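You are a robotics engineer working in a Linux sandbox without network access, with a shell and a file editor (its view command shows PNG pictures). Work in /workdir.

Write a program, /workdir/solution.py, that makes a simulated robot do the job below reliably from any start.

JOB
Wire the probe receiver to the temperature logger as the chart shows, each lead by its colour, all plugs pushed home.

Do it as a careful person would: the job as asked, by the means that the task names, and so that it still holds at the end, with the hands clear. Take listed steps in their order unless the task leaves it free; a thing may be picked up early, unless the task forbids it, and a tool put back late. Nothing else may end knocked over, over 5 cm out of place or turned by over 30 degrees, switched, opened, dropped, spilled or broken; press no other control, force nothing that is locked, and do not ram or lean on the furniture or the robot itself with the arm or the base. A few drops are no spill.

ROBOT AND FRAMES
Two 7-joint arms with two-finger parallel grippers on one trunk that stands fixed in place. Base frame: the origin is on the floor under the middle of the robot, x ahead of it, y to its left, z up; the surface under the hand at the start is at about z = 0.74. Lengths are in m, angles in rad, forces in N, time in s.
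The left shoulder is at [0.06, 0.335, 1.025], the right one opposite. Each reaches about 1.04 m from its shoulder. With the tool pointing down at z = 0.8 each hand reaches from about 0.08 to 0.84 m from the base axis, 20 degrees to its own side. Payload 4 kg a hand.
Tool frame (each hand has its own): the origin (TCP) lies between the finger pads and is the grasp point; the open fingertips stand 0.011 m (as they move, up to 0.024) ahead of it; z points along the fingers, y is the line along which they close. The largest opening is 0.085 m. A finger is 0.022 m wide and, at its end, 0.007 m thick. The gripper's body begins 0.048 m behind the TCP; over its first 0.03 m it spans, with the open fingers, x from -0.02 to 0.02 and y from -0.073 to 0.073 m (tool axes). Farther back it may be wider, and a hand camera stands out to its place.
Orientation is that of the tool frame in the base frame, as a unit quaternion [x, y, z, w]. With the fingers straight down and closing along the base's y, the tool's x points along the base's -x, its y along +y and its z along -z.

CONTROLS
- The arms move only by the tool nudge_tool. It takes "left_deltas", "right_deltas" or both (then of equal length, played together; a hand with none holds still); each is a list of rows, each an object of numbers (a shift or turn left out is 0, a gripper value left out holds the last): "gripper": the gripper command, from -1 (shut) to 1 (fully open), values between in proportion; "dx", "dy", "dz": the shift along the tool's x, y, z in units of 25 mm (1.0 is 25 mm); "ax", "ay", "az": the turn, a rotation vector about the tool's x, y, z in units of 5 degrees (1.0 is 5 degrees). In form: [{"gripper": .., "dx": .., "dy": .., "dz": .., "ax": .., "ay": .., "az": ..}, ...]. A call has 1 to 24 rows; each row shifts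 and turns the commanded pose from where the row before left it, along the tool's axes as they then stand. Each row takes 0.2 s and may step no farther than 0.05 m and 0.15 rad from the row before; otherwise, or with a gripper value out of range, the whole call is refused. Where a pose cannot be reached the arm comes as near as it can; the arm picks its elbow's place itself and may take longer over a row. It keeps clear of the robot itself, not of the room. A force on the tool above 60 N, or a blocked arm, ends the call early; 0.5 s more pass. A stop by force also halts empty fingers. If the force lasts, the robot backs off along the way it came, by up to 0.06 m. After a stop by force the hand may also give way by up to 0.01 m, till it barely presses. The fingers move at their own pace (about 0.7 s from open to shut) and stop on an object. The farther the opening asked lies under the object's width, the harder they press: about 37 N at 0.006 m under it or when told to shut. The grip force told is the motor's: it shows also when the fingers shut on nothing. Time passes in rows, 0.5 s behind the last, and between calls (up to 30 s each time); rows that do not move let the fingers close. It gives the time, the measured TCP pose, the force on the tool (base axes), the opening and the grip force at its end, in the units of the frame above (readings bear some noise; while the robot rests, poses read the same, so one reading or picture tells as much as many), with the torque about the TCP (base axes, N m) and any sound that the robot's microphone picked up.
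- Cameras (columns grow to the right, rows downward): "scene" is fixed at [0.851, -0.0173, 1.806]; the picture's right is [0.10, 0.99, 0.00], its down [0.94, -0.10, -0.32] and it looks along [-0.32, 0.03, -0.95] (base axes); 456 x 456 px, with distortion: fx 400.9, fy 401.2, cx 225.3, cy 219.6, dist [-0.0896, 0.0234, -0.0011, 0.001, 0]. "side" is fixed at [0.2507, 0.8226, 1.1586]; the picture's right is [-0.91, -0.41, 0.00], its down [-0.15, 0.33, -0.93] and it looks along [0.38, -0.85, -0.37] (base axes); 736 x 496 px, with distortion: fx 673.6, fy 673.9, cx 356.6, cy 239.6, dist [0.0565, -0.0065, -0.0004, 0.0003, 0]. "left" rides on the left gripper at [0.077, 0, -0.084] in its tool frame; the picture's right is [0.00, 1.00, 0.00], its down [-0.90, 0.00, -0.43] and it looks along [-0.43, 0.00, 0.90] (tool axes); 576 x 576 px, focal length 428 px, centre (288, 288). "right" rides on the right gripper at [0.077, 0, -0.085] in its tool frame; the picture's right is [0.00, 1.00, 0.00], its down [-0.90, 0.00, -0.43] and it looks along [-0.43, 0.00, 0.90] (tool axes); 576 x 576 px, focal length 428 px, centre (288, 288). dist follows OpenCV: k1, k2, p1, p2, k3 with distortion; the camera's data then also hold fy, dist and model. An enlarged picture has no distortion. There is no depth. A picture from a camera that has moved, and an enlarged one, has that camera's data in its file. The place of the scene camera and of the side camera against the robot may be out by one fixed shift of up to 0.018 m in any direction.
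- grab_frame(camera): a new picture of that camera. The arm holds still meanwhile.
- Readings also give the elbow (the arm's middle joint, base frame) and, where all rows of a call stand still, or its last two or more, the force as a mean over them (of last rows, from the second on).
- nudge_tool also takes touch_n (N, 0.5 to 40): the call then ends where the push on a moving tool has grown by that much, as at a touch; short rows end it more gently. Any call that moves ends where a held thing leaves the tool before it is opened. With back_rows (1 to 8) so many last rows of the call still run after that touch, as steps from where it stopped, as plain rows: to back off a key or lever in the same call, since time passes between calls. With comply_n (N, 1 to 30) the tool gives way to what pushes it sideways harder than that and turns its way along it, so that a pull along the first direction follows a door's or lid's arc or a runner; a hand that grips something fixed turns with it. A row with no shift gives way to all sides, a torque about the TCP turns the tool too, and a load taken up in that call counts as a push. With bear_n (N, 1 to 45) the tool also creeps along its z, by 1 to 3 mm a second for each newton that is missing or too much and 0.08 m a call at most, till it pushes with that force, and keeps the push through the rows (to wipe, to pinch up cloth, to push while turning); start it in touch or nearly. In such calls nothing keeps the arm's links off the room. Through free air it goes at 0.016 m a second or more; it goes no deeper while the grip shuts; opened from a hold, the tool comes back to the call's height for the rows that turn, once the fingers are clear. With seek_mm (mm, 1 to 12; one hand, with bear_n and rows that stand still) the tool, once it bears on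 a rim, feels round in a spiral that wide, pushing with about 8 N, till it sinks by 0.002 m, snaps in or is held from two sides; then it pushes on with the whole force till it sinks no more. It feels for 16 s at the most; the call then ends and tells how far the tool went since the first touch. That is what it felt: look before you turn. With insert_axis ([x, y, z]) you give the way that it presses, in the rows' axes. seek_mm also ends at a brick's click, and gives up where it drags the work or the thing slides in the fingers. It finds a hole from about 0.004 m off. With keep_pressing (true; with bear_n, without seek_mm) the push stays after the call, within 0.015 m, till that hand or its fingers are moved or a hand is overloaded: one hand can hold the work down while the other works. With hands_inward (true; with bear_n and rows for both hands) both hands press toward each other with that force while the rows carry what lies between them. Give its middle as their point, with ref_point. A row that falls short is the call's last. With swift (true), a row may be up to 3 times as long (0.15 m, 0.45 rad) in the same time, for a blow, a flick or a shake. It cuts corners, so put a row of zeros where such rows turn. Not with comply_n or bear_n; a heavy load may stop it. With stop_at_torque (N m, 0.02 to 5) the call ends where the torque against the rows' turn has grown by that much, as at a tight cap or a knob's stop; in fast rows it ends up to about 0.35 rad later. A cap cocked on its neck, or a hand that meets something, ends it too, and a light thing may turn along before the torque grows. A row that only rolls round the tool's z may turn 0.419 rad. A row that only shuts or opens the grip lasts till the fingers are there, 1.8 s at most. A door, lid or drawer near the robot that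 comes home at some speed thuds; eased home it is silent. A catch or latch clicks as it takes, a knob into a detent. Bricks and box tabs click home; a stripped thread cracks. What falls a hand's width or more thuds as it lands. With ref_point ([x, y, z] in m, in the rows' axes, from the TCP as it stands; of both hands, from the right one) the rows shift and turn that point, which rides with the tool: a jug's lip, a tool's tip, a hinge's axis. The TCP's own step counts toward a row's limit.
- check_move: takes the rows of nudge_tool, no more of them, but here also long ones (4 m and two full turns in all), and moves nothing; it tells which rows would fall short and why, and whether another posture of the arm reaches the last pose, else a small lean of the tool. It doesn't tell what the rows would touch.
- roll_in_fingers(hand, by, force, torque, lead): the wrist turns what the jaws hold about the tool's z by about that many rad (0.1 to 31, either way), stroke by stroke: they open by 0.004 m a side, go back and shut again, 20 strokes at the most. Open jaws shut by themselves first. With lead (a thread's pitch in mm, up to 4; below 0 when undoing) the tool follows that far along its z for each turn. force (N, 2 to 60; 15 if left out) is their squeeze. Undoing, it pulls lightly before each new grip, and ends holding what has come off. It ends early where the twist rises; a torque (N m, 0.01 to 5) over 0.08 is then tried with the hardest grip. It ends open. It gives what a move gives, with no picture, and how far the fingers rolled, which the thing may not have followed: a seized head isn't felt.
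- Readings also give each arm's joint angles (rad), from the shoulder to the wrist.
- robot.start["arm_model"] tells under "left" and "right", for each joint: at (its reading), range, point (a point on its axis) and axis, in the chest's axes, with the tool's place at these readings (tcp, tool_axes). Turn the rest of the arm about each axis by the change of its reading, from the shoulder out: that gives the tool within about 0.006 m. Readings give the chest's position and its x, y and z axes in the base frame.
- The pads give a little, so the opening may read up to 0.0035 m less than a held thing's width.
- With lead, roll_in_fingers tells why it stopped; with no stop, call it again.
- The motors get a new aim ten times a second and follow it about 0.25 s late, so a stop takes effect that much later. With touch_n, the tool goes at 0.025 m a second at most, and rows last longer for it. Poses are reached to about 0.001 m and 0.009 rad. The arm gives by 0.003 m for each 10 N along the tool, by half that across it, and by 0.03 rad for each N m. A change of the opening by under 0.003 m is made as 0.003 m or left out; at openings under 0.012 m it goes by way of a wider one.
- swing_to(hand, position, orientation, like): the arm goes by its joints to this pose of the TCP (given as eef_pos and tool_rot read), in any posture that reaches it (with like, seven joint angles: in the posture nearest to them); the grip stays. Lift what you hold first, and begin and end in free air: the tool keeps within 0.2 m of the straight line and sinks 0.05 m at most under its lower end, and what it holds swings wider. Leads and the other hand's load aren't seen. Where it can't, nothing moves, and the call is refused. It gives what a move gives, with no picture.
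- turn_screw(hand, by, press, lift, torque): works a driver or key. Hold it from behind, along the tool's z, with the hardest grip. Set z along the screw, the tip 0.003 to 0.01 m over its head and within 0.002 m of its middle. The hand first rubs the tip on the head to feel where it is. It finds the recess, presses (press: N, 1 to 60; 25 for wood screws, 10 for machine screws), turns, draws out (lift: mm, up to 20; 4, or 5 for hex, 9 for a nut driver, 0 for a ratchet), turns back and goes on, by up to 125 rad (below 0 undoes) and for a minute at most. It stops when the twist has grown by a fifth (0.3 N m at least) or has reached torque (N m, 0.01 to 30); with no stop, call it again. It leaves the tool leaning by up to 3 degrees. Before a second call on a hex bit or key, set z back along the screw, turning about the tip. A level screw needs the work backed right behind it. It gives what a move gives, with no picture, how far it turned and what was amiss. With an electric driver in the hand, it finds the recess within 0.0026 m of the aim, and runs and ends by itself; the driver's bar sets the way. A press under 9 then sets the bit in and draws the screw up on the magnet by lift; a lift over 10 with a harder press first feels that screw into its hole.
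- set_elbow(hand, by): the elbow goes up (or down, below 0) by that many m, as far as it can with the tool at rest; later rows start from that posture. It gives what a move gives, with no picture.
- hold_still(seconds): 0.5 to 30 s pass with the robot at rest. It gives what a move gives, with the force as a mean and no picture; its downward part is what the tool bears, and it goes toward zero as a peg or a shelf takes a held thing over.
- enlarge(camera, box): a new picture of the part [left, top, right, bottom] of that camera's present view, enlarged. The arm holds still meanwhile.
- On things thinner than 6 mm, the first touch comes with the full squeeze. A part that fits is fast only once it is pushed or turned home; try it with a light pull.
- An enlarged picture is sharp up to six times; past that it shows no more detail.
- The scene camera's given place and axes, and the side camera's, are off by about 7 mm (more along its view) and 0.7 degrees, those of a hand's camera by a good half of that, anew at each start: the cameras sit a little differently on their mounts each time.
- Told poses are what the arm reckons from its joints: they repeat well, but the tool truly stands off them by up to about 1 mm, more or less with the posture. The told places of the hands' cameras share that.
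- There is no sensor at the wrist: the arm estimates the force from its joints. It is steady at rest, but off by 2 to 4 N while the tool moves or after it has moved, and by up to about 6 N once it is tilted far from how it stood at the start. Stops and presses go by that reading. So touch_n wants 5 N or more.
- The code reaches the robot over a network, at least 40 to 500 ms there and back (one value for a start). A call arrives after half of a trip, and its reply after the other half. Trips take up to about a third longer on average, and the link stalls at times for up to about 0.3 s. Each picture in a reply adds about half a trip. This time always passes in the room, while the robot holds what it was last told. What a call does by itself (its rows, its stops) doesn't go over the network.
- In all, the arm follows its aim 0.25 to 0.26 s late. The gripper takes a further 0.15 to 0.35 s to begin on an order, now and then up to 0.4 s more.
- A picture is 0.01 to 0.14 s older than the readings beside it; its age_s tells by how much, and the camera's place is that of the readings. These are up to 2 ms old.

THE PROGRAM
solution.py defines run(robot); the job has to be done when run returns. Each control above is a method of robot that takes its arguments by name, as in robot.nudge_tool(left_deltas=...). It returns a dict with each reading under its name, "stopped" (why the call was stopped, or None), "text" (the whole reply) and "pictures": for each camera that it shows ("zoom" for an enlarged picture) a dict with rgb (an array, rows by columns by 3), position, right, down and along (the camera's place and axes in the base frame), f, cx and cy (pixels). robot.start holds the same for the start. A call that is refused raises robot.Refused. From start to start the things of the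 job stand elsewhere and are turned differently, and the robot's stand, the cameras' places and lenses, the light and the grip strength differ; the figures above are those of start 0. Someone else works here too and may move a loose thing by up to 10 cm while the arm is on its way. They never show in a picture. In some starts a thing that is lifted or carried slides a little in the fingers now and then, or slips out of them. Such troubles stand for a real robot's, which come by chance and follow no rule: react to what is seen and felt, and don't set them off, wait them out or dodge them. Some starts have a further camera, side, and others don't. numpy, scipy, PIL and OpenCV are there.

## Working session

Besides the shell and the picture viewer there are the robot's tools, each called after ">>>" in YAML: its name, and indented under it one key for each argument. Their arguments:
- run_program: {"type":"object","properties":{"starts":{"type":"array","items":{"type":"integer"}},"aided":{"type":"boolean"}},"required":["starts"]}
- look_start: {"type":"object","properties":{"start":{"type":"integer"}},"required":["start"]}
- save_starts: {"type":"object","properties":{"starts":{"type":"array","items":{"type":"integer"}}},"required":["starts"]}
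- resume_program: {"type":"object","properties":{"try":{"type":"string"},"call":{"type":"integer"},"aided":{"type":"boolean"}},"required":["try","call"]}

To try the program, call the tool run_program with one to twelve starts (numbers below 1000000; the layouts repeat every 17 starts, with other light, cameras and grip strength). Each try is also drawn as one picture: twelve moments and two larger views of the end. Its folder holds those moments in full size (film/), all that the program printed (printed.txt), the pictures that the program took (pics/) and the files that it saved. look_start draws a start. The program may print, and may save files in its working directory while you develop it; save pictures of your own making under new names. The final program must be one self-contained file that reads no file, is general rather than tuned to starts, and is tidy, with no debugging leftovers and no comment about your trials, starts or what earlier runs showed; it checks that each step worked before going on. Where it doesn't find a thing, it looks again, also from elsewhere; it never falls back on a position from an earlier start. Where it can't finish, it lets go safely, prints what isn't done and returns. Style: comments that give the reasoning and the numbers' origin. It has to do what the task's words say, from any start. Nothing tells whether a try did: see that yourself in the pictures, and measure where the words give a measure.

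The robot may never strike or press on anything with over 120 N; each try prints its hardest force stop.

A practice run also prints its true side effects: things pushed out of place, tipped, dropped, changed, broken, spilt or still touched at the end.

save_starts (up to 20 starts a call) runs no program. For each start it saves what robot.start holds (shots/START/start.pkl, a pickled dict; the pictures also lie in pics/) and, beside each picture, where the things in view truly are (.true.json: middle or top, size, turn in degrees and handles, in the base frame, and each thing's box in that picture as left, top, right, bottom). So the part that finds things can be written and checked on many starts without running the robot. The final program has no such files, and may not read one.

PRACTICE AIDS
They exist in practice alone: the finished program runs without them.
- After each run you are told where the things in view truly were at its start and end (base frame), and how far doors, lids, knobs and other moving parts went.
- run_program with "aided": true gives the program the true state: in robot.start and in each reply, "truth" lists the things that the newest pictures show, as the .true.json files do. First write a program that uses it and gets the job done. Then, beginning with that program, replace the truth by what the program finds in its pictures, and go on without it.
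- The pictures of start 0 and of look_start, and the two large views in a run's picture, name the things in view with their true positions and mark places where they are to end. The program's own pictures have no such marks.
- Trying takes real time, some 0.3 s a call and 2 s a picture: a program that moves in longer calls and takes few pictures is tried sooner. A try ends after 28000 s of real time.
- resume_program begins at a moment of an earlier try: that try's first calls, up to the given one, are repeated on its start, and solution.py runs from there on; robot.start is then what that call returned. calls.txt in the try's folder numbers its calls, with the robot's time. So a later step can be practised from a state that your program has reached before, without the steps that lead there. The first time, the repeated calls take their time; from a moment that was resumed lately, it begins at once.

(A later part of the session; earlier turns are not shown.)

```bash
cd /workdir; sed -n 420,720p src/n_job.py
```

```text
            self.go(self.lanes()[stage], slack=0.004, step=0.018)
            self.fault("lane%d" % stage)  # DEV
            if not self.sight_socket(hand) and wary:
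                return False
        self.go(self.lanes()[2], step=0.018)
        self.robot.grab_frame(camera="scene")  # DEV
        self.fault("lane2")  # DEV
        for hand in HANDS:
            self.sight_socket(hand)
        return True

    def rise(self):
        """Takes both pins straight up to 0.14 m over the boxes, slowly at first as they may be in their holes."""
        paths = {hand: [shifted(self.arms.pose(hand), up * UP) for up in (0.02, 0.14 - self.pin(hand)[2])]
                 for hand in HANDS}
        self.go(paths, slack=0.02, step=(0.006, 0.025))

    def press(self, hand, force, aside=(0, 0, 0), rows=5, **options):
        """Shifts `aside`, then bears straight down with that force, which stays on; notes if the plug snaps in."""
        pose = self.arms.pose(hand)
        self.arms.nudge({hand: [row_between(pose, shifted(pose, aside))] + [{}] * (rows - 1)}, bear_n=force,
                        insert_axis=[float(v) for v in pose[1].T @ -UP], **options)
        if "snap" in self.arms.reading["text"]:
            self.snapped.add(hand)

    def enter(self, hand):
        """Sets the pin into its hole as far as a light push takes it; after a miss it feels for the hole."""
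        for options in ({}, {"seek_mm": 5}, {"seek_mm": 5}):
            self.go({hand: [self.socket_pose(hand, 0.008), self.socket_pose(hand, 0.002)]}, step=(0.008, 0.003))
            # 9 N is clear of the force reading's error and too little to turn the plug in the fingers.
            self.press(hand, 9, rows=8, **options)
            self.seat("ENTER", hand)  # DEV
            # On the ring the pin seems to sink by 2 mm at most, as the pads give.
            if self.pin(hand)[2] < -0.003:
                self.offsets[hand].append(np.clip(self.pin(hand), -0.003, 0.003) * [1, 1, 0])
                return
            self.press(hand, 1)
            self.go({hand: [shifted(self.arms.pose(hand), 0.015 * UP)]}, step=0.005)
            self.measure_held(hand)
            if not fit_for_socket(self.held[hand]):
                break
        raise Trouble("a pin did not find its hole")

    def set_in(self):
        """Sets both pins into their holes before either is pushed home: that cannot be undone on a loose box."""
        self.snapped.clear()
        self.carry_to_front()
        self.fault("front")  # DEV
        if self.fault("rows"):  # DEV
            box = ("logger", "receiver")[len(self.done) % 2]  # DEV
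            self.bench.rows[box] = Row(*self.bench.rows[box].centre + [-0.02, 0.055, 0], self.bench.rows[box].yaw + 8)  # DEV
        if not self.skim_in(wary=True):
            self.rise()
            self.look_at_boxes()
            self.skim_in(wary=False)
        for hand in HANDS:
            self.measure_held(hand)
        if not all(map(fit_for_socket, self.held.values())):
            raise Trouble("a plug has slid in the fingers")
        for hand in HANDS:
            self.enter(hand)

    def push_home(self, hand):
        """Raises the push in steps up to the 45 N that a plug may take, until it is home or slides in the fingers."""
        arms, given = self.arms, np.zeros(3)
        for force in (13, 18, 23, 28, 33, 39, 45):
            # The snap comes 3 mm short of the bottom, so one more step follows it.
            last = hand in self.snapped
            # A leaning hand is thrust sideways by its own push; giving way keeps the box from sliding.
            aside = 0.0005 * arms.force(hand) * [1, 1, 0]
            given += aside
            self.press(hand, force, aside)
            self.seat("PUSH %d" % force, hand)  # DEV
            # The pin is 0.014 m long; what seems to go beyond that is sliding.
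            if last or self.pin(hand)[2] < -0.017:
                break
        # The arm has given by 0.15 mm a newton at least. A light push stays, so that the plug is never pulled.
        arms.move({hand: [shifted(arms.pose(hand), 0.00015 * (force - 4) * UP - given)]})
        self.press(hand, 4)
        self.seat("RELAX", hand)  # DEV

    def seat(self, what, hand):  # DEV
        r = self.arms.reading  # DEV
        log(what, hand, r["clock"], "tip", (self.pin(hand) * 1000).round(1), "F", r[hand + "_wrist_force"], "grip", r[hand + "_grip_force"], "SNAP" if "snap" in r["text"] else "", r["stopped"] or "")  # DEV

    def release(self, hands):
        """Lets go of standing plugs; opened by 0.026 m, the fingers still pass between the neighbouring ones."""
        self.held = {}
        self.arms.grip(hands, 0.026)
        self.go({hand: [backed(self.arms.pose(hand), 0.04)] for hand in hands}, slack=0.02, step=0.012)

    def confirm_home(self, hand):
        """Looks at a released plug; while it stands proud, it is gripped afresh and pushed again."""
        arms, socket = self.arms, self.socket(hand)
        # The gap is seen to about 1 mm; a plug that has been pushed twice gets the benefit of the doubt.
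        for allowed in (0.0013, 0.002, HOME_GAP, HOME_GAP):
            plug, gap = fit_seated(arms.look(hand, socket + BODY[2] * UP), socket, self.colour)
            log("SEATED", hand, "gap %.1f score %.2f" % (gap * 1000, plug.score), ((plug.centre - socket) * 1000).round(1), hand in self.snapped)  # DEV
            if plug.score < SEEN:
                # Where cords hide the plug, its snap has to tell; before that it stands 3 mm proud.
                gap = 0 if hand in self.snapped else 0.003
                plug = Plug.along(socket + (BODY[2] + gap) * UP, -UP, heading(0))
            if gap < allowed:
                return
            self.go({hand: [hold_pose(plug, heading(yaw_of(arms.pose(hand)[1])))]}, step=0.008)
            arms.grip([hand], 0)
            if arms.width(hand) > EMPTY:
                self.held[hand] = plug.into(arms.pose(hand))
                self.snapped.discard(hand)
                self.push_home(hand)
            self.release([hand])

    def seat_plugs(self):
        self.bench.wired.append(self.colour)
        for hand in HANDS:
            self.push_home(hand)
        self.release(HANDS)
        for hand in HANDS:
            self.attempt(self.confirm_home, hand)
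        # The hands leave as they came. The new loop leans on the left one, which therefore first steps aside.
        paths, aside = {}, {"left": 0.03 * self.bench.rows["receiver"].ahead, "right": 0}
        for hand in HANDS:
            clear = shifted(backed(self.arms.pose(hand), 0.015), aside[hand] + 0.01 * UP)
            out = heading(yaw_of(clear[1]))
            paths[hand] = [clear, shifted(clear, 0.06 * out + 0.02 * UP), shifted(clear, 0.07 * out + 0.1 * UP)]
        self.go(paths, slack=0.03, step=(0.012, 0.015, 0.02))
        # Each hand is back on its own side before it turns, or the wrists would meet.
        self.go({"left": [(np.array([0.6, 0.25, 1.02]), tool_axes(70, 10))],
                 "right": [(np.array([0.48, -0.22, 1.02]), tool_axes(120, 10))]}, slack=0.05)
        self.robot.grab_frame(camera="scene")  # DEV

    # ---- when something goes wrong

    def attempt(self, step, *arguments):
        """Tells whether a step worked."""
        try:
            step(*arguments)
            return True
        except (Trouble, self.robot.Refused) as trouble:  # DEV
            log("TROUBLE", self.arms.reading["clock"], step.__name__, trouble)  # DEV
            self.troubles = getattr(self, "troubles", 0) + 1  # DEV
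            if self.troubles > 30:  # DEV
                raise SystemExit("too many troubles")  # DEV
            return False  # DEV
        except (Trouble, self.robot.Refused):
            return False

    def withdraw(self, hand):
        """Opens an empty hand and takes it to its own side: round a hanging lead if there is one, else upward."""
        arms = self.arms
        arms.grip([hand], 0.035)
        pose, (side, gate) = backed(arms.pose(hand), 0.04), self.way_in(hand)
        under_other = arms.pose(OTHER[hand])[0][2] > pose[0][2] + 0.1
        if self.held and under_other and np.linalg.norm((pose[0] - self.station)[:2]) < 0.15:
            path = [pose, shifted(pose, 0.04 * heading(yaw_of(pose[1]))), gate, side]
        else:
            up = shifted(pose, max(LOOPS_Z + 0.04 - pose[0][2], 0) * UP)
            path = [pose, shifted(up, [0, 0.05 * SIDE[hand], 0]), (np.r_[side[0][:2], up[0][2]], side[1])]
        self.go({hand: path}, slack=np.inf, step=0.025)

    def regroup(self, at_boxes=False):
        """Notes what is still held, takes empty hands out of the way and a held lead clear of the boxes."""
        arms = self.arms
        for hand in HANDS:  # DEV
            arms.look(hand)  # DEV
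        self.robot.grab_frame(camera="scene")  # DEV
        if self.held:
            arms.grip(self.held, 0)
            self.held = {hand: plug for hand, plug in self.held.items() if arms.width(hand) > EMPTY}
        for hand in HANDS:
            if hand not in self.held and arms.miss(hand, rest_pose(hand)) > 0.02:
                self.withdraw(hand)
                self.park([hand])
        if at_boxes and len(self.held) == 2:
            self.rise()
            self.carry_to_front()
        elif at_boxes and self.held:
            # Straight up by the lead's length, which draws its loose end out from between the loops.
            (hand,) = self.held
            position, axes = arms.pose(hand)
            self.go({hand: [within_reach(hand, (np.r_[position[:2], LOOPS_Z + 0.3], axes))]}, slack=0.1, step=0.015)
            self.robot.grab_frame(camera="scene")  # DEV

    def let_go(self):
        """Leaves the lead on the table and the hands empty."""
        if len(self.held) == 2:
            self.attempt(self.put_down, "left")
            self.attempt(self.regroup)
        if len(self.held) == 1:
            self.attempt(self.lay_down, *self.held)
        self.held = {}
        self.attempt(self.regroup)

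    # ---- the whole

    def next_step(self, failures):
        """(step, argument...) for the lead as it is now held; after three failures, a step back for a fresh hold."""
        stuck = failures >= 3
        if not self.held:
            return (self.pick,)
        if len(self.held) == 1:
            (holder,) = self.held
            return (self.lay_down, holder) if stuck else (self.take_hanging, OTHER[holder])
        poor = [hand for hand in self.held if stuck or not fit_for_socket(self.held[hand])]
        return (self.put_down, poor[0]) if poor else (self.set_in,)

    def wire(self, colour):
        """Three steps do it when all goes well; 20 leave room for several fresh beginnings."""
        self.colour, self.tried, self.takers = colour, [], []
        failures = 0
        for _ in range(20):
            self.save()  # DEV
            step = self.next_step(failures)
            log("STEP", self.arms.reading["clock"], step[0].__name__, step[1:])  # DEV
            at_boxes, hands = step == (self.set_in,), len(self.held)
            if self.attempt(*step):
                failures = 0
                if at_boxes:
                    if not self.attempt(self.seat_plugs):
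                        self.held = {}
                        self.attempt(self.regroup)
                    return
                continue
            if not self.attempt(self.regroup, at_boxes):
                self.attempt(self.regroup, at_boxes)
            # After a slip, the step that follows is a new one and has not failed yet.
            failures = failures + 1 if len(self.held) == hands else 0
            if failures > 4:
                break
        self.let_go()

    def inspect(self, missing):
        """Strikes each (colour, box) that is seen home off the list; a plug that loops hide shows in another view."""
        self.overview()
        middle = self.bench.middle
        self.turn_back(middle)
        for y, yaw in ((-0.06, 180), (0.06, 180), (0, 150), (0, 200)):
            self.go({"right": [within_reach("right", eye_pose(middle + [0, y, 0], yaw, 20, 0.32))]}, slack=0.1)
            view = self.arms.look("right")
            for colour, box in list(missing):
                plug, gap = fit_seated(view, self.bench.socket(colour, box), colour)
                log("FINAL", colour, box, "gap %.1f score %.2f" % (1000 * gap, plug.score))  # DEV
                if plug.score > CLEARLY_SEEN and gap < HOME_GAP:
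                    missing.remove((colour, box))
            if not missing:
                break
        self.turn_back(middle)

    def run(self):
        shifts = np.array([[0, 0, 0], [-1, 1, 0], [1, -1, 0], [-1, -1, 0], [1.5, 1.5, 0]]) * 0.04
        if self.restore(): shifts = []  # DEV
        for shift in shifts:
            if self.attempt(self.survey, shift):
                break
            self.attempt(self.park, HANDS)
        if self.bench is None:
            print("Not done: no lead is wired, as the sockets or the chart could not be made out.")
            return
        # From right to left along the receiver, so that the left hand always leans over empty sockets.
        # A lead that would not go gets a second turn, when no other lies in its way any more.
        wiring = self.bench.wiring
        for colour in 2 * sorted(wiring, key=lambda colour: -wiring[colour]["receiver"]):
            if colour not in self.bench.wired:
                log("=====", colour, self.arms.reading["clock"])  # DEV
                self.wire(colour)
                self.done.append(colour)  # DEV
        missing = [(colour, box) for colour in wiring for box in BOX.values()]
        self.save()  # DEV
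        self.attempt(self.inspect, missing)
        self.attempt(self.park, HANDS)
        for colour, box in missing:
            print(f"Not done: the {colour} plug is not seen home in the {box}.")
        if not missing:
            print("All leads are wired as the chart shows.")

    def save(self):  # DEV
        import pickle  # DEV
        b = self.bench  # DEV
        state = dict(rows={k: (*r.centre, r.yaw) for k, r in b.rows.items()}, wiring=b.wiring, prints=b.prints, station=self.station, done=self.done,  # DEV
                     held={h: (p.centre, p.axes, p.score) for h, p in self.held.items()}, cameras={h: (c.gain, c.mount) for h, c in self.arms.cameras.items()})  # DEV
        pickle.dump(state, open("state_%.1f.pkl" % self.arms.reading["clock"], "wb"))  # DEV
        log("STATE", "%.1f" % self.arms.reading["clock"], list(self.held))  # DEV

    def restore(self):  # DEV
        import pickle  # DEV
        if self.robot.start["clock"] == 0:  # DEV
            return False  # DEV
        state = pickle.loads(RESUME)  # DEV
        self.bench = Bench({b: Row(*v) for b, v in state["rows"].items()}, state["prints"], state["wiring"])  # DEV
        self.station, self.done, self.bench.wired = state["station"], state["done"], list(state["done"])  # DEV
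        self.held = {h: Plug(*v) for h, v in state["held"].items()}  # DEV
        for h, (gain, mount) in state["cameras"].items():  # DEV
            self.arms.cameras[h].gain, self.arms.cameras[h].mount = gain, mount  # DEV
        return True  # DEV


def run(robot):
    if robot.start["clock"] > 0:  # DEV
        robot.start["pictures"] = {h: {"rgb": np.ones((576, 576, 3))} for h in HANDS}  # DEV
    Job(robot).run()
```

```bash
cd /workdir; cat src/b_sockets.py src/e_chart.py src/l_holds.py src/l_k_bench.py
```

```text
# ---------------------------------------------------------------- sockets

# The corners of each box's top, as (ahead, left) from the middle of its row of sockets.
OUTLINE = {"receiver": np.array([[-0.043, -0.143], [0.050, 0.143]]),
           "logger": np.array([[-0.071, -0.143], [0.022, 0.143]])}
PRINT_STEP = 0.0015  # fine enough for the labels' strokes
Ring = namedtuple("Ring", "box view pixel place")


def fit_ring(image, centre, radius, sign):
    """Fits a circle to the rim of a socket's ring; None if too little of it is there."""
    angles = np.linspace(0, 2 * np.pi, 48, endpoint=False)
    spokes = np.column_stack([np.cos(angles), np.sin(angles)])
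    radii = radius * np.linspace(0.72, 1.28, 29)
    for _ in range(2):
        profile = sample(image, centre + spokes[:, None] * radii[:, None])
        step = sign * (profile[:, :-2] - profile[:, 2:])
        weight = np.maximum(step - 0.5 * step.max(1, keepdims=True), 0) + 1e-9
        rim = centre + spokes * ((weight @ radii[1:-1]) / weight.sum(1))[:, None]
        clear = step.max(1) > 0.3 * np.median(step.max(1))
        good = clear
        for limit in (0.15, 0.08, 0.05):
            if good.sum() < 30:
                return None
            a = np.column_stack([2 * rim, np.ones(len(rim))])
            x, y, c = np.linalg.lstsq(a[good], (rim[good] ** 2).sum(1), rcond=None)[0]
            centre, found = np.array([x, y]), np.sqrt(c + x * x + y * y)
            good = clear & (abs(np.linalg.norm(rim - centre, axis=1) - found) < limit * radius)
    return (centre, found) if good.sum() >= 32 and abs(found / radius - 1) < 0.14 else None


def find_rings(view, low, high, z):
    """Free sockets in a rectangle: a grey ring, lighter than the logger and darker than the receiver."""
    plan = Plan(low, high, z, 0.0007)
    flat, seen = plan.draw(view)
    image = cv2.GaussianBlur(grey(flat), (0, 0), 0.7)
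    radius = RING_RADIUS / plan.step
    half = int(1.25 * radius)
    r = np.hypot(*np.mgrid[-half:half + 1, -half:half + 1]) / radius
    inside = cv2.erode(seen.astype(np.uint8), np.ones((2 * half + 1,) * 2, np.uint8))[half:-half, half:-half]
    rings = []
    for box, sign, around in (("logger", 1, 0.3), ("receiver", -1, 1.9)):
        template = np.where(r < 0.22, 0.3, np.where(r < 1, 1.0, around)).astype(np.float32)
        score = cv2.matchTemplate(image, cv2.GaussianBlur(template, (0, 0), 1.0), cv2.TM_CCOEFF_NORMED)
        for peak in peaks(score * inside, 0.55, int(2 * radius))[:20]:
            ring = fit_ring(image, peak + float(half), radius, sign)
            if ring is None:
                continue
            patch = cv2.getRectSubPix(image, (2 * half + 1,) * 2, tuple(ring[0]))
            face, rim = np.median(patch[(r > 0.45) & (r < 0.8)]), np.median(patch[(r > 1.1) & (r < 1.25)])
            if sign * (face - rim) > 0.15 * max(face, rim) and abs(patch[r < 0.25] / face - 1).max() > 0.07:
                place = plan.place(ring[0])
                rings.append(Ring(box, view, view.project(place), place))
    return rings


class Row:
    """A box's row of sockets, counted from the robot's left; `yaw` points across it, away from the robot."""

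    def __init__(self, x, y, z, yaw):
        self.centre, self.yaw = np.array([x, y, z]), yaw
        self.ahead, self.left = heading(yaw), heading(yaw + 90)
        self.sockets = self.centre + PITCH * ((SOCKETS - 1) / 2 - np.arange(SOCKETS))[:, None] * self.left

    def nearest(self, place):
        gaps = np.linalg.norm(self.sockets[:, :2] - place[:2], axis=1)
        return int(gaps.argmin()), gaps.min()

    def local(self, place):
        """A place as (ahead, left, up) from the row's middle."""
        return np.array([self.ahead, self.left, UP]) @ (place - self.centre)

    def clearance(self, place, box):
        """How far a place lies outside the box's outline, seen from above."""
        low, high = OUTLINE[box]
        local = self.local(place)[:2]
        return np.linalg.norm(np.maximum(np.maximum(low - local, local - high), 0))


def whole_row(rings):
    """The row through the most rings, provided that both its end sockets are among them."""
    best, most = None, SOCKETS - 2
    for a in rings:
        for b in rings:
            span = a.place - b.place
            if span[1] > 0 and abs(np.linalg.norm(span) - PITCH * (SOCKETS - 1)) < 0.4 * PITCH:
                row = Row(*(a.place + b.place) / 2, azimuth(span) - 90)
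                count = len({k for k, gap in (row.nearest(ring.place) for ring in rings) if gap < 0.008})
                if count > most:
                    best, most = row, count
    return best


def adjust(rings, rows, cameras):
    """Fits the rows and the cameras' mounting errors to all sightings of the rings; gives the new rows."""
    rings = [(ring, *rows[ring.box].nearest(ring.place)) for ring in rings]
    rings = [(ring, k) for ring, k, gap in rings if gap < 0.4 * PITCH]
    views = {ring.view for ring, _ in rings}
    count = 6 * len(cameras)

    def apply(x):
        for camera, mount in zip(cameras, x[:count].reshape(-1, 6)):
            camera.mount = mount.copy()
        for view in views:
            view.correct()
        return {box: Row(*values) for box, values in zip(rows, x[count:].reshape(-1, 4))}

    def misses(x):
        fitted = apply(x)
        pixels = [ring.view.project(fitted[ring.box].sockets[k]) - ring.pixel for ring, k in rings]
        # A ring is placed to half a pixel; a mount is off by about 4 mm and 0.4 degrees.
        return np.r_[np.ravel(pixels) / 0.5, x[:count] / np.tile([0.004] * 3 + [0.007] * 3, len(cameras))]

    first = np.concatenate([camera.mount for camera in cameras] + [[*r.centre, r.yaw] for r in rows.values()])
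    return apply(least_squares(misses, first, loss="soft_l1", x_scale="jac").x)


def sightings_agree(rings, rows):
    """Whether no view saw a whole row elsewhere; the arm's own error makes for up to 2 mm, and twice that passes."""
    for box, row in rows.items():
        for view in {ring.view for ring in rings}:
            gaps = [row.nearest(view.at_height(ring.pixel, row.centre[2]))[1]
                    for ring in rings if ring.box == box and ring.view is view]
            if len(gaps) > 4 and np.percentile(gaps, 30) > 0.004:
                return False
    return True


def top_print(view, row, box, margin=0.0):
    """The print on a box's top and a margin round it, freed of the lighting; 0 where the view does not reach."""
    low, high = OUTLINE[box] + [[-margin], [margin]]
    corner = row.centre + high[0] * row.ahead + high[1] * row.left
    size = tuple(int(round(length / PRINT_STEP)) for length in (high - low)[::-1])
    flat, seen = view.flatten(corner, -PRINT_STEP * row.left, -PRINT_STEP * row.ahead, size, view.smoothed(0.7)[0])
    image = np.log(grey(flat) + 10)
    detail = np.clip(image - cv2.GaussianBlur(image, (0, 0), 3), -0.2, 0.2)
    return detail * cv2.erode(seen.astype(np.uint8), np.ones((9, 9), np.uint8))


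def track_box(views, row, box, known_print):
    """Where a box now stands, by its print, which still tells when plugs fill the sockets: (row, match)."""
    # First over the 0.1 m by which someone may have moved it, then finely.
    for margin, turns in ((0.135, np.arange(-45, 46, 3)), (0.009, np.arange(-2, 2.1, 0.5))):
        fits = []
        for turned in (Row(*row.centre, row.yaw + change) for change in turns):
            image = sum(top_print(view, turned, box, margin) for view in views)
            _, match, _, pixel = cv2.minMaxLoc(cv2.matchTemplate(image + 1e-3, known_print, cv2.TM_CCORR_NORMED))
            left, ahead = margin - PRINT_STEP * np.array(pixel)
            fits.append((Row(*turned.centre + ahead * turned.ahead + left * turned.left, turned.yaw), match))
        row, match = max(fits, key=lambda fit: fit[1])
    return row, match


# ---------------------------------------------------------------- the chart

def glyph(cell):
    """The dark mark in the middle of a cell, stretched to a standard size and normalised; None if there is none."""
    paper, ink = np.percentile(cell, [80, 3])
    if ink > 0.75 * paper:
        return None
    darkness = np.clip((paper - cell) / (paper - ink), 0, 1).astype(np.float32)
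    count, _, stats, centres = cv2.connectedComponentsWithStats((darkness > 0.5).astype(np.uint8))
    off_centre = np.linalg.norm(centres / cell.shape[::-1] - 0.5, axis=1)
    left, top, width, height, _ = stats[1 + np.argmax((stats[:, 4] * np.exp(-(off_centre / 0.25) ** 2))[1:])]
    mark = cv2.resize(darkness[top:top + height, left:left + width], (16, 20), interpolation=cv2.INTER_AREA)
    mark = cv2.GaussianBlur(mark, (0, 0), 0.8)
    return (mark - mark.mean()).ravel() / (np.linalg.norm(mark - mark.mean()) + 1e-6)


def socket_labels(view, row, box):
    """The mark beside each socket: dark letters behind the receiver's, light digits before the logger's."""
    step, marks = 0.0005, []
    for socket in row.sockets:
        corner = socket + (0.038 if box == "receiver" else -0.010) * row.ahead + 0.016 * row.left
        cell = grey(view.flatten(corner, -step * row.left, -step * row.ahead, (64, 56))[0])
        marks.append(glyph(cell if box == "receiver" else cell.max() + cell.min() - cell))
    return marks


def chart_icons(image):
    """{colour: (left icon, right icon)}: the pairs of coloured plugs that stand in two columns on paper."""
    pairs = []
    for colour in HUES:
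        blobs = cv2.morphologyEx((likeness(image, colour) > 0.5).astype(np.uint8), cv2.MORPH_OPEN, np.ones((11, 11)))
        _, _, stats, centres = cv2.connectedComponentsWithStats(blobs)
        centres = [c for c, s in zip(centres[1:], stats[1:]) if s[4] < 1200]
        pairs += [(colour, np.array([a, b])) for a in centres for b in centres
                  if 100 < b[0] - a[0] < 220 and abs(b[1] - a[1]) < 0.25 * (b[0] - a[0])]
    groups = [{colour: other for colour, other in pairs if abs(other - pair)[:, 0].max() < 25} for _, pair in pairs]
    return max(groups, key=len, default={})


def chart_lines(view, receiver):
    """[(colour, letter, digit)] for the chart's lines. The white line is any line without a coloured icon."""
    # Near enough to size the icons: the chart leans back by 30 degrees, 0.15 m behind the receiver's sockets.
    rise = np.array([np.sin(np.pi / 6), 0, np.cos(np.pi / 6)])
    corner = np.array([receiver.centre[0] + 0.15, receiver.centre[1] + 0.35, TABLE_Z]) + 0.4 * rise
    image = view.flatten(corner, np.array([0, -0.001, 0]), -0.001 * rise, (700, 460))[0]
    icons = chart_icons(image)
    if len(icons) < len(HUES):
        return []
    heights = np.array([pair[:, 1].mean() for pair in icons.values()])
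    gaps = np.diff(np.sort(heights))
    lines = np.r_[0, np.cumsum(np.rint(gaps / np.median(gaps)))][heights.argsort().argsort()].astype(int)
    # Redrawn with lines 60 px apart and the icons at 200 and 500, the letters stand at 128 and the digits at 578.
    grid = np.array([[(200, 120 + 60 * k), (500, 120 + 60 * k)] for k in lines], float)
    warp = cv2.findHomography(np.reshape(list(icons.values()), (-1, 2)), grid.reshape(-1, 2))[0]
    page = cv2.warpPerspective(grey(image), warp, (700, 240 + 60 * lines.max()))
    names = dict(zip(lines, icons))
    blank = [k for k in range(lines.max()) if k not in names] or [-1, lines.max() + 1]
    return [(names.get(k, "white"), *(glyph(page[88 + 60 * k:152 + 60 * k, x - 32:x + 32]) for x in (128, 578)))
            for k in [*names, *blank]]


def read_chart(lines, labels):
    """{colour: {box: socket}} by matching the chart's marks with the boxes' labels; None if it is not clear."""
    colours = sorted({line[0] for line in lines})
    if len(colours) != SOCKETS:
        return None
    wiring = {colour: {} for colour in colours}
    for column, box in enumerate(("receiver", "logger"), 1):
        match = np.zeros((SOCKETS, SOCKETS))
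        for line in lines:
            for marks in labels[box]:
                found = [0 if mark is None or line[column] is None else mark @ line[column] for mark in marks]
                k = colours.index(line[0])
                match[k] = np.maximum(match[k], found)
        # One hidden mark does no harm: it gets the socket that is left over.
        _, sockets = linear_sum_assignment(-match)
        clear = (match.argmax(1) == sockets) & (match.max(1) > 0.75)
        if clear.sum() < SOCKETS - 1:
            return None
        for colour, socket in zip(colours, sockets):
            wiring[colour][box] = int(socket)
    return wiring


# ---------------------------------------------------------------- holds

# The cord leaves a plug along its axis, so the hand has to lean out of its way. At 41 degrees the cord clears
# the gripper's body, and the camera, which is then underneath, still clears the boxes.
LEAN = 41
FINGER_CORNERS = np.array([[-0.011, 0, 0.024], [0.011, 0, 0.024]])
WRIST = 0.31  # from the TCP back to the wrist's bending joint, by the arm model
SHOULDER = np.array([0.06, 0.335, 1.025])
# Points on the hand's hull with the fingers a third open: tips, links, knuckles, body and camera.
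HULL = np.array([(x, side * y, z) for side in (-1, 1) for x, y, z in (
    (-0.011, 0.021, 0.024), (0.011, 0.021, 0.024), (-0.013, 0.035, -0.02), (0.013, 0.035, -0.02),
    (-0.02, 0.062, -0.07), (0.02, 0.062, -0.07), (-0.04, 0.04, -0.14), (0.04, 0.04, -0.14), (0.1, 0.03, -0.08))])


def eye_pose(target, yaw, lean, distance):
    """The tool's pose that puts the target in the middle of its camera's picture."""
    axes = tool_axes(yaw, lean)
    return target - axes @ (CAMERA_AT + distance * CAMERA_AXES[:, 2]), axes


def hold_pose(plug, side, lean=LEAN):
    """The tool on a plug, leaning from its axis toward `side`, with the fingers 5 mm short of its front face."""
    a = plug.axis
    side = unit(side - a * (a @ side))
    c, s = np.cos(np.radians(lean)), np.sin(np.radians(lean))
    x, z = c * side + s * a, c * a - s * side
    back = FINGER_CORNERS[1] @ [s, 0, c] - BODY[2] + 0.005
    # 9 mm off the axis the pads still cover the plug's whole width.
    return plug.centre - back * a + 0.009 * side, np.column_stack([x, np.cross(z, x), z])


def over_table(pose, gap):
    """The pose, raised or lowered until the fingers stand that far above the table."""
    return shifted(pose, (TABLE_Z + gap - (pose[0] + FINGER_CORNERS @ pose[1].T)[:, 2].min()) * UP)


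def pick_pose(plug, crosswise):
    """The tool on a lying plug: from behind, as it is held for a socket, or else from straight above."""
    if crosswise:
        # Upright the hand reaches to x = 0.76; beyond, it leans over a pin that points at the robot.
        lean = np.clip(200 * (plug.centre[0] - 0.72), 0, 35) * min(plug.axis[0], 0)
        return over_table((plug.centre, tool_axes(wrap(2 * azimuth(plug.axis)) / 2, lean)), 0.005)
    pose = hold_pose(Plug.along(plug.centre, plug.axis, UP), UP)
    return max(pose, over_table(pose, 0.0025), key=lambda pose: pose[0][2])


def reach(hand, pose):
    """From a shoulder to its wrist; the arm spans 0.27 to 0.73 m of this."""
    return pose[0] - WRIST * pose[1][:, 2] - SHOULDER * [1, SIDE[hand], 1]


def within_reach(hand, pose):
    """The pose, drawn toward the shoulder if the arm would be nearly straight in it."""
    arm = reach(hand, pose)
    return shifted(pose, -unit(arm) * max(np.linalg.norm(arm) - 0.7, 0))


def lean_of(held):
    """The angle from the fingers to the pin of a held plug."""
    return float(np.degrees(np.arctan2(held.axis[0], held.axis[2])))


def fit_for_socket(held):
    """Whether the plug can go home in this hold: the fingers clear the box, and the pads reach past its axis."""
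    corners = (FINGER_CORNERS - held.centre) @ np.column_stack([held.axis, np.cross([0, 1, 0], held.axis)])
    return held.score > 0.4 and abs(lean_of(held) - LEAN) < 13 and 0.002 < corners[1, 0] < 0.0135 and corners[0, 1] < 0


def hanging_pose(held, axes, place):
    """The holder's pose in which the lead's other pin just touches the table at that place."""
    plug = held.out_of((np.zeros(3), axes))
    # Hanging straight, the far pin ends 0.327 m from this boot; bending down uses up to 0.045 m and sets it 0.04 m aside.
    bend = np.arccos(np.clip(plug.axis[2], -1, 1)) / 2
    out = unit(-plug.axis * [1, 1, 0] + 1e-3 * axes[:, 2] * [1, 1, 0])
    boot = plug.centre + BOOT[1, 0] * plug.axis
    return place - boot - 0.04 * np.sin(bend) * out + (0.327 - 0.045 * (1 - np.cos(bend))) * UP, axes


def laying_axes(held, yaw):
    """The tool's axes that make a held plug level, with its pin toward `yaw`."""
    return tool_axes(yaw + 180 * (lean_of(held) < 0), abs(lean_of(held)) - 90)


# ---------------------------------------------------------------- the bench

class Bench:
    """The rows of sockets, the print on the boxes, what the chart asks for, and the leads wired so far."""

    def __init__(self, rows, prints, wiring):
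        self.rows, self.prints, self.wiring = rows, prints, wiring
        self.wired = []

    @property
    def middle(self):
        return sum(row.centre for row in self.rows.values()) / 2

    def socket(self, colour, box):
        return self.rows[box].sockets[self.wiring[colour][box]]

    def clearance(self, place):
        return min(row.clearance(place, box) for box, row in self.rows.items())

    def locate(self, views, box):
        """(row, match, moved); up to 5 mm of difference is the error of this search, not a move."""
        row, match = track_box(views, self.rows[box], box, self.prints[box])
        log("TRACK", box, "match %.2f moved %.1f" % (match, 1000 * np.linalg.norm(row.sockets - self.rows[box].sockets, axis=1).max()))  # DEV
        return row, match, np.linalg.norm(row.sockets - self.rows[box].sockets, axis=1).max() > 0.005

    def unmoved(self, views):
        """Even a faint match tells that much, for a chance one would not fall on the very place."""
        return not any(self.locate(views, box)[2] for box in self.rows)

    def follow(self, view):
        """Takes over the boxes' new places from a view from above; a chance match stays near 0.2."""
        for box in self.rows:
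            row, match, moved = self.locate([view], box)
            if moved and match > 0.33:
                self.rows[box] = row

    def free_station(self):
        """Table before the boxes where a lead may hang: near the robot's middle, so that both arms reach it."""
        def cramped(place):
            # A hand beside the hanging plug needs 0.05 m, and the lead swings by a further 0.04 m.
            room = self.clearance(place)
            return 20 * max(0.05 - room, 0) + 1.5 * max(0.09 - room, 0) + abs(place[1] - 0.02) - 0.1 * place[0]

        # Nearer than 0.41 m, the wrist of a leaning hand meets the robot's trunk.
        places = [np.array([x, y, TABLE_Z]) for x in np.arange(0.41, 0.5, 0.01) for y in np.arange(-0.26, 0.31, 0.02)]
        return min(places, key=cramped)

    def room(self, pose):
        """The least gap between the hand and the boxes, the plugs that may stand in them, and the chart."""
        gaps = []
        for point in pose[0] + HULL @ pose[1].T:
            height = point[2] - TABLE_Z
            for box, row in self.rows.items():
                gaps.append(max(row.clearance(point, box), height - BOX_HEIGHT))
                gaps.append(max(row.nearest(point)[1] - 0.012, height - BOX_HEIGHT - 0.044))
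            # The chart is 0.42 m wide, stands 0.125 m behind the receiver's sockets and leans back by 30 degrees.
            x, y, _ = point - self.rows["receiver"].centre
            gaps.append(max(abs(y) - 0.22, 0.87 * (0.125 - x) + 0.5 * height))
        return min(gaps)

    def berth(self, pose):
        """The level shift, never toward the chart, that takes a pose clear of the wired leads' loops."""
        sockets = [self.socket(colour, box) for colour in self.wired for box in self.rows]
        gaps = [(point - socket) * [1, 1, 0] for point in pose[0] + HULL @ pose[1].T for socket in sockets]
        x, y, _ = gap = min(gaps, key=np.linalg.norm, default=np.ones(3))
        # A cord of 0.26 m between sockets 0.095 m apart can flop 0.11 m aside.
        return unit([min(x, 0), y, 0]) * np.clip(0.11 - np.linalg.norm(gap), 0, 0.08)
```

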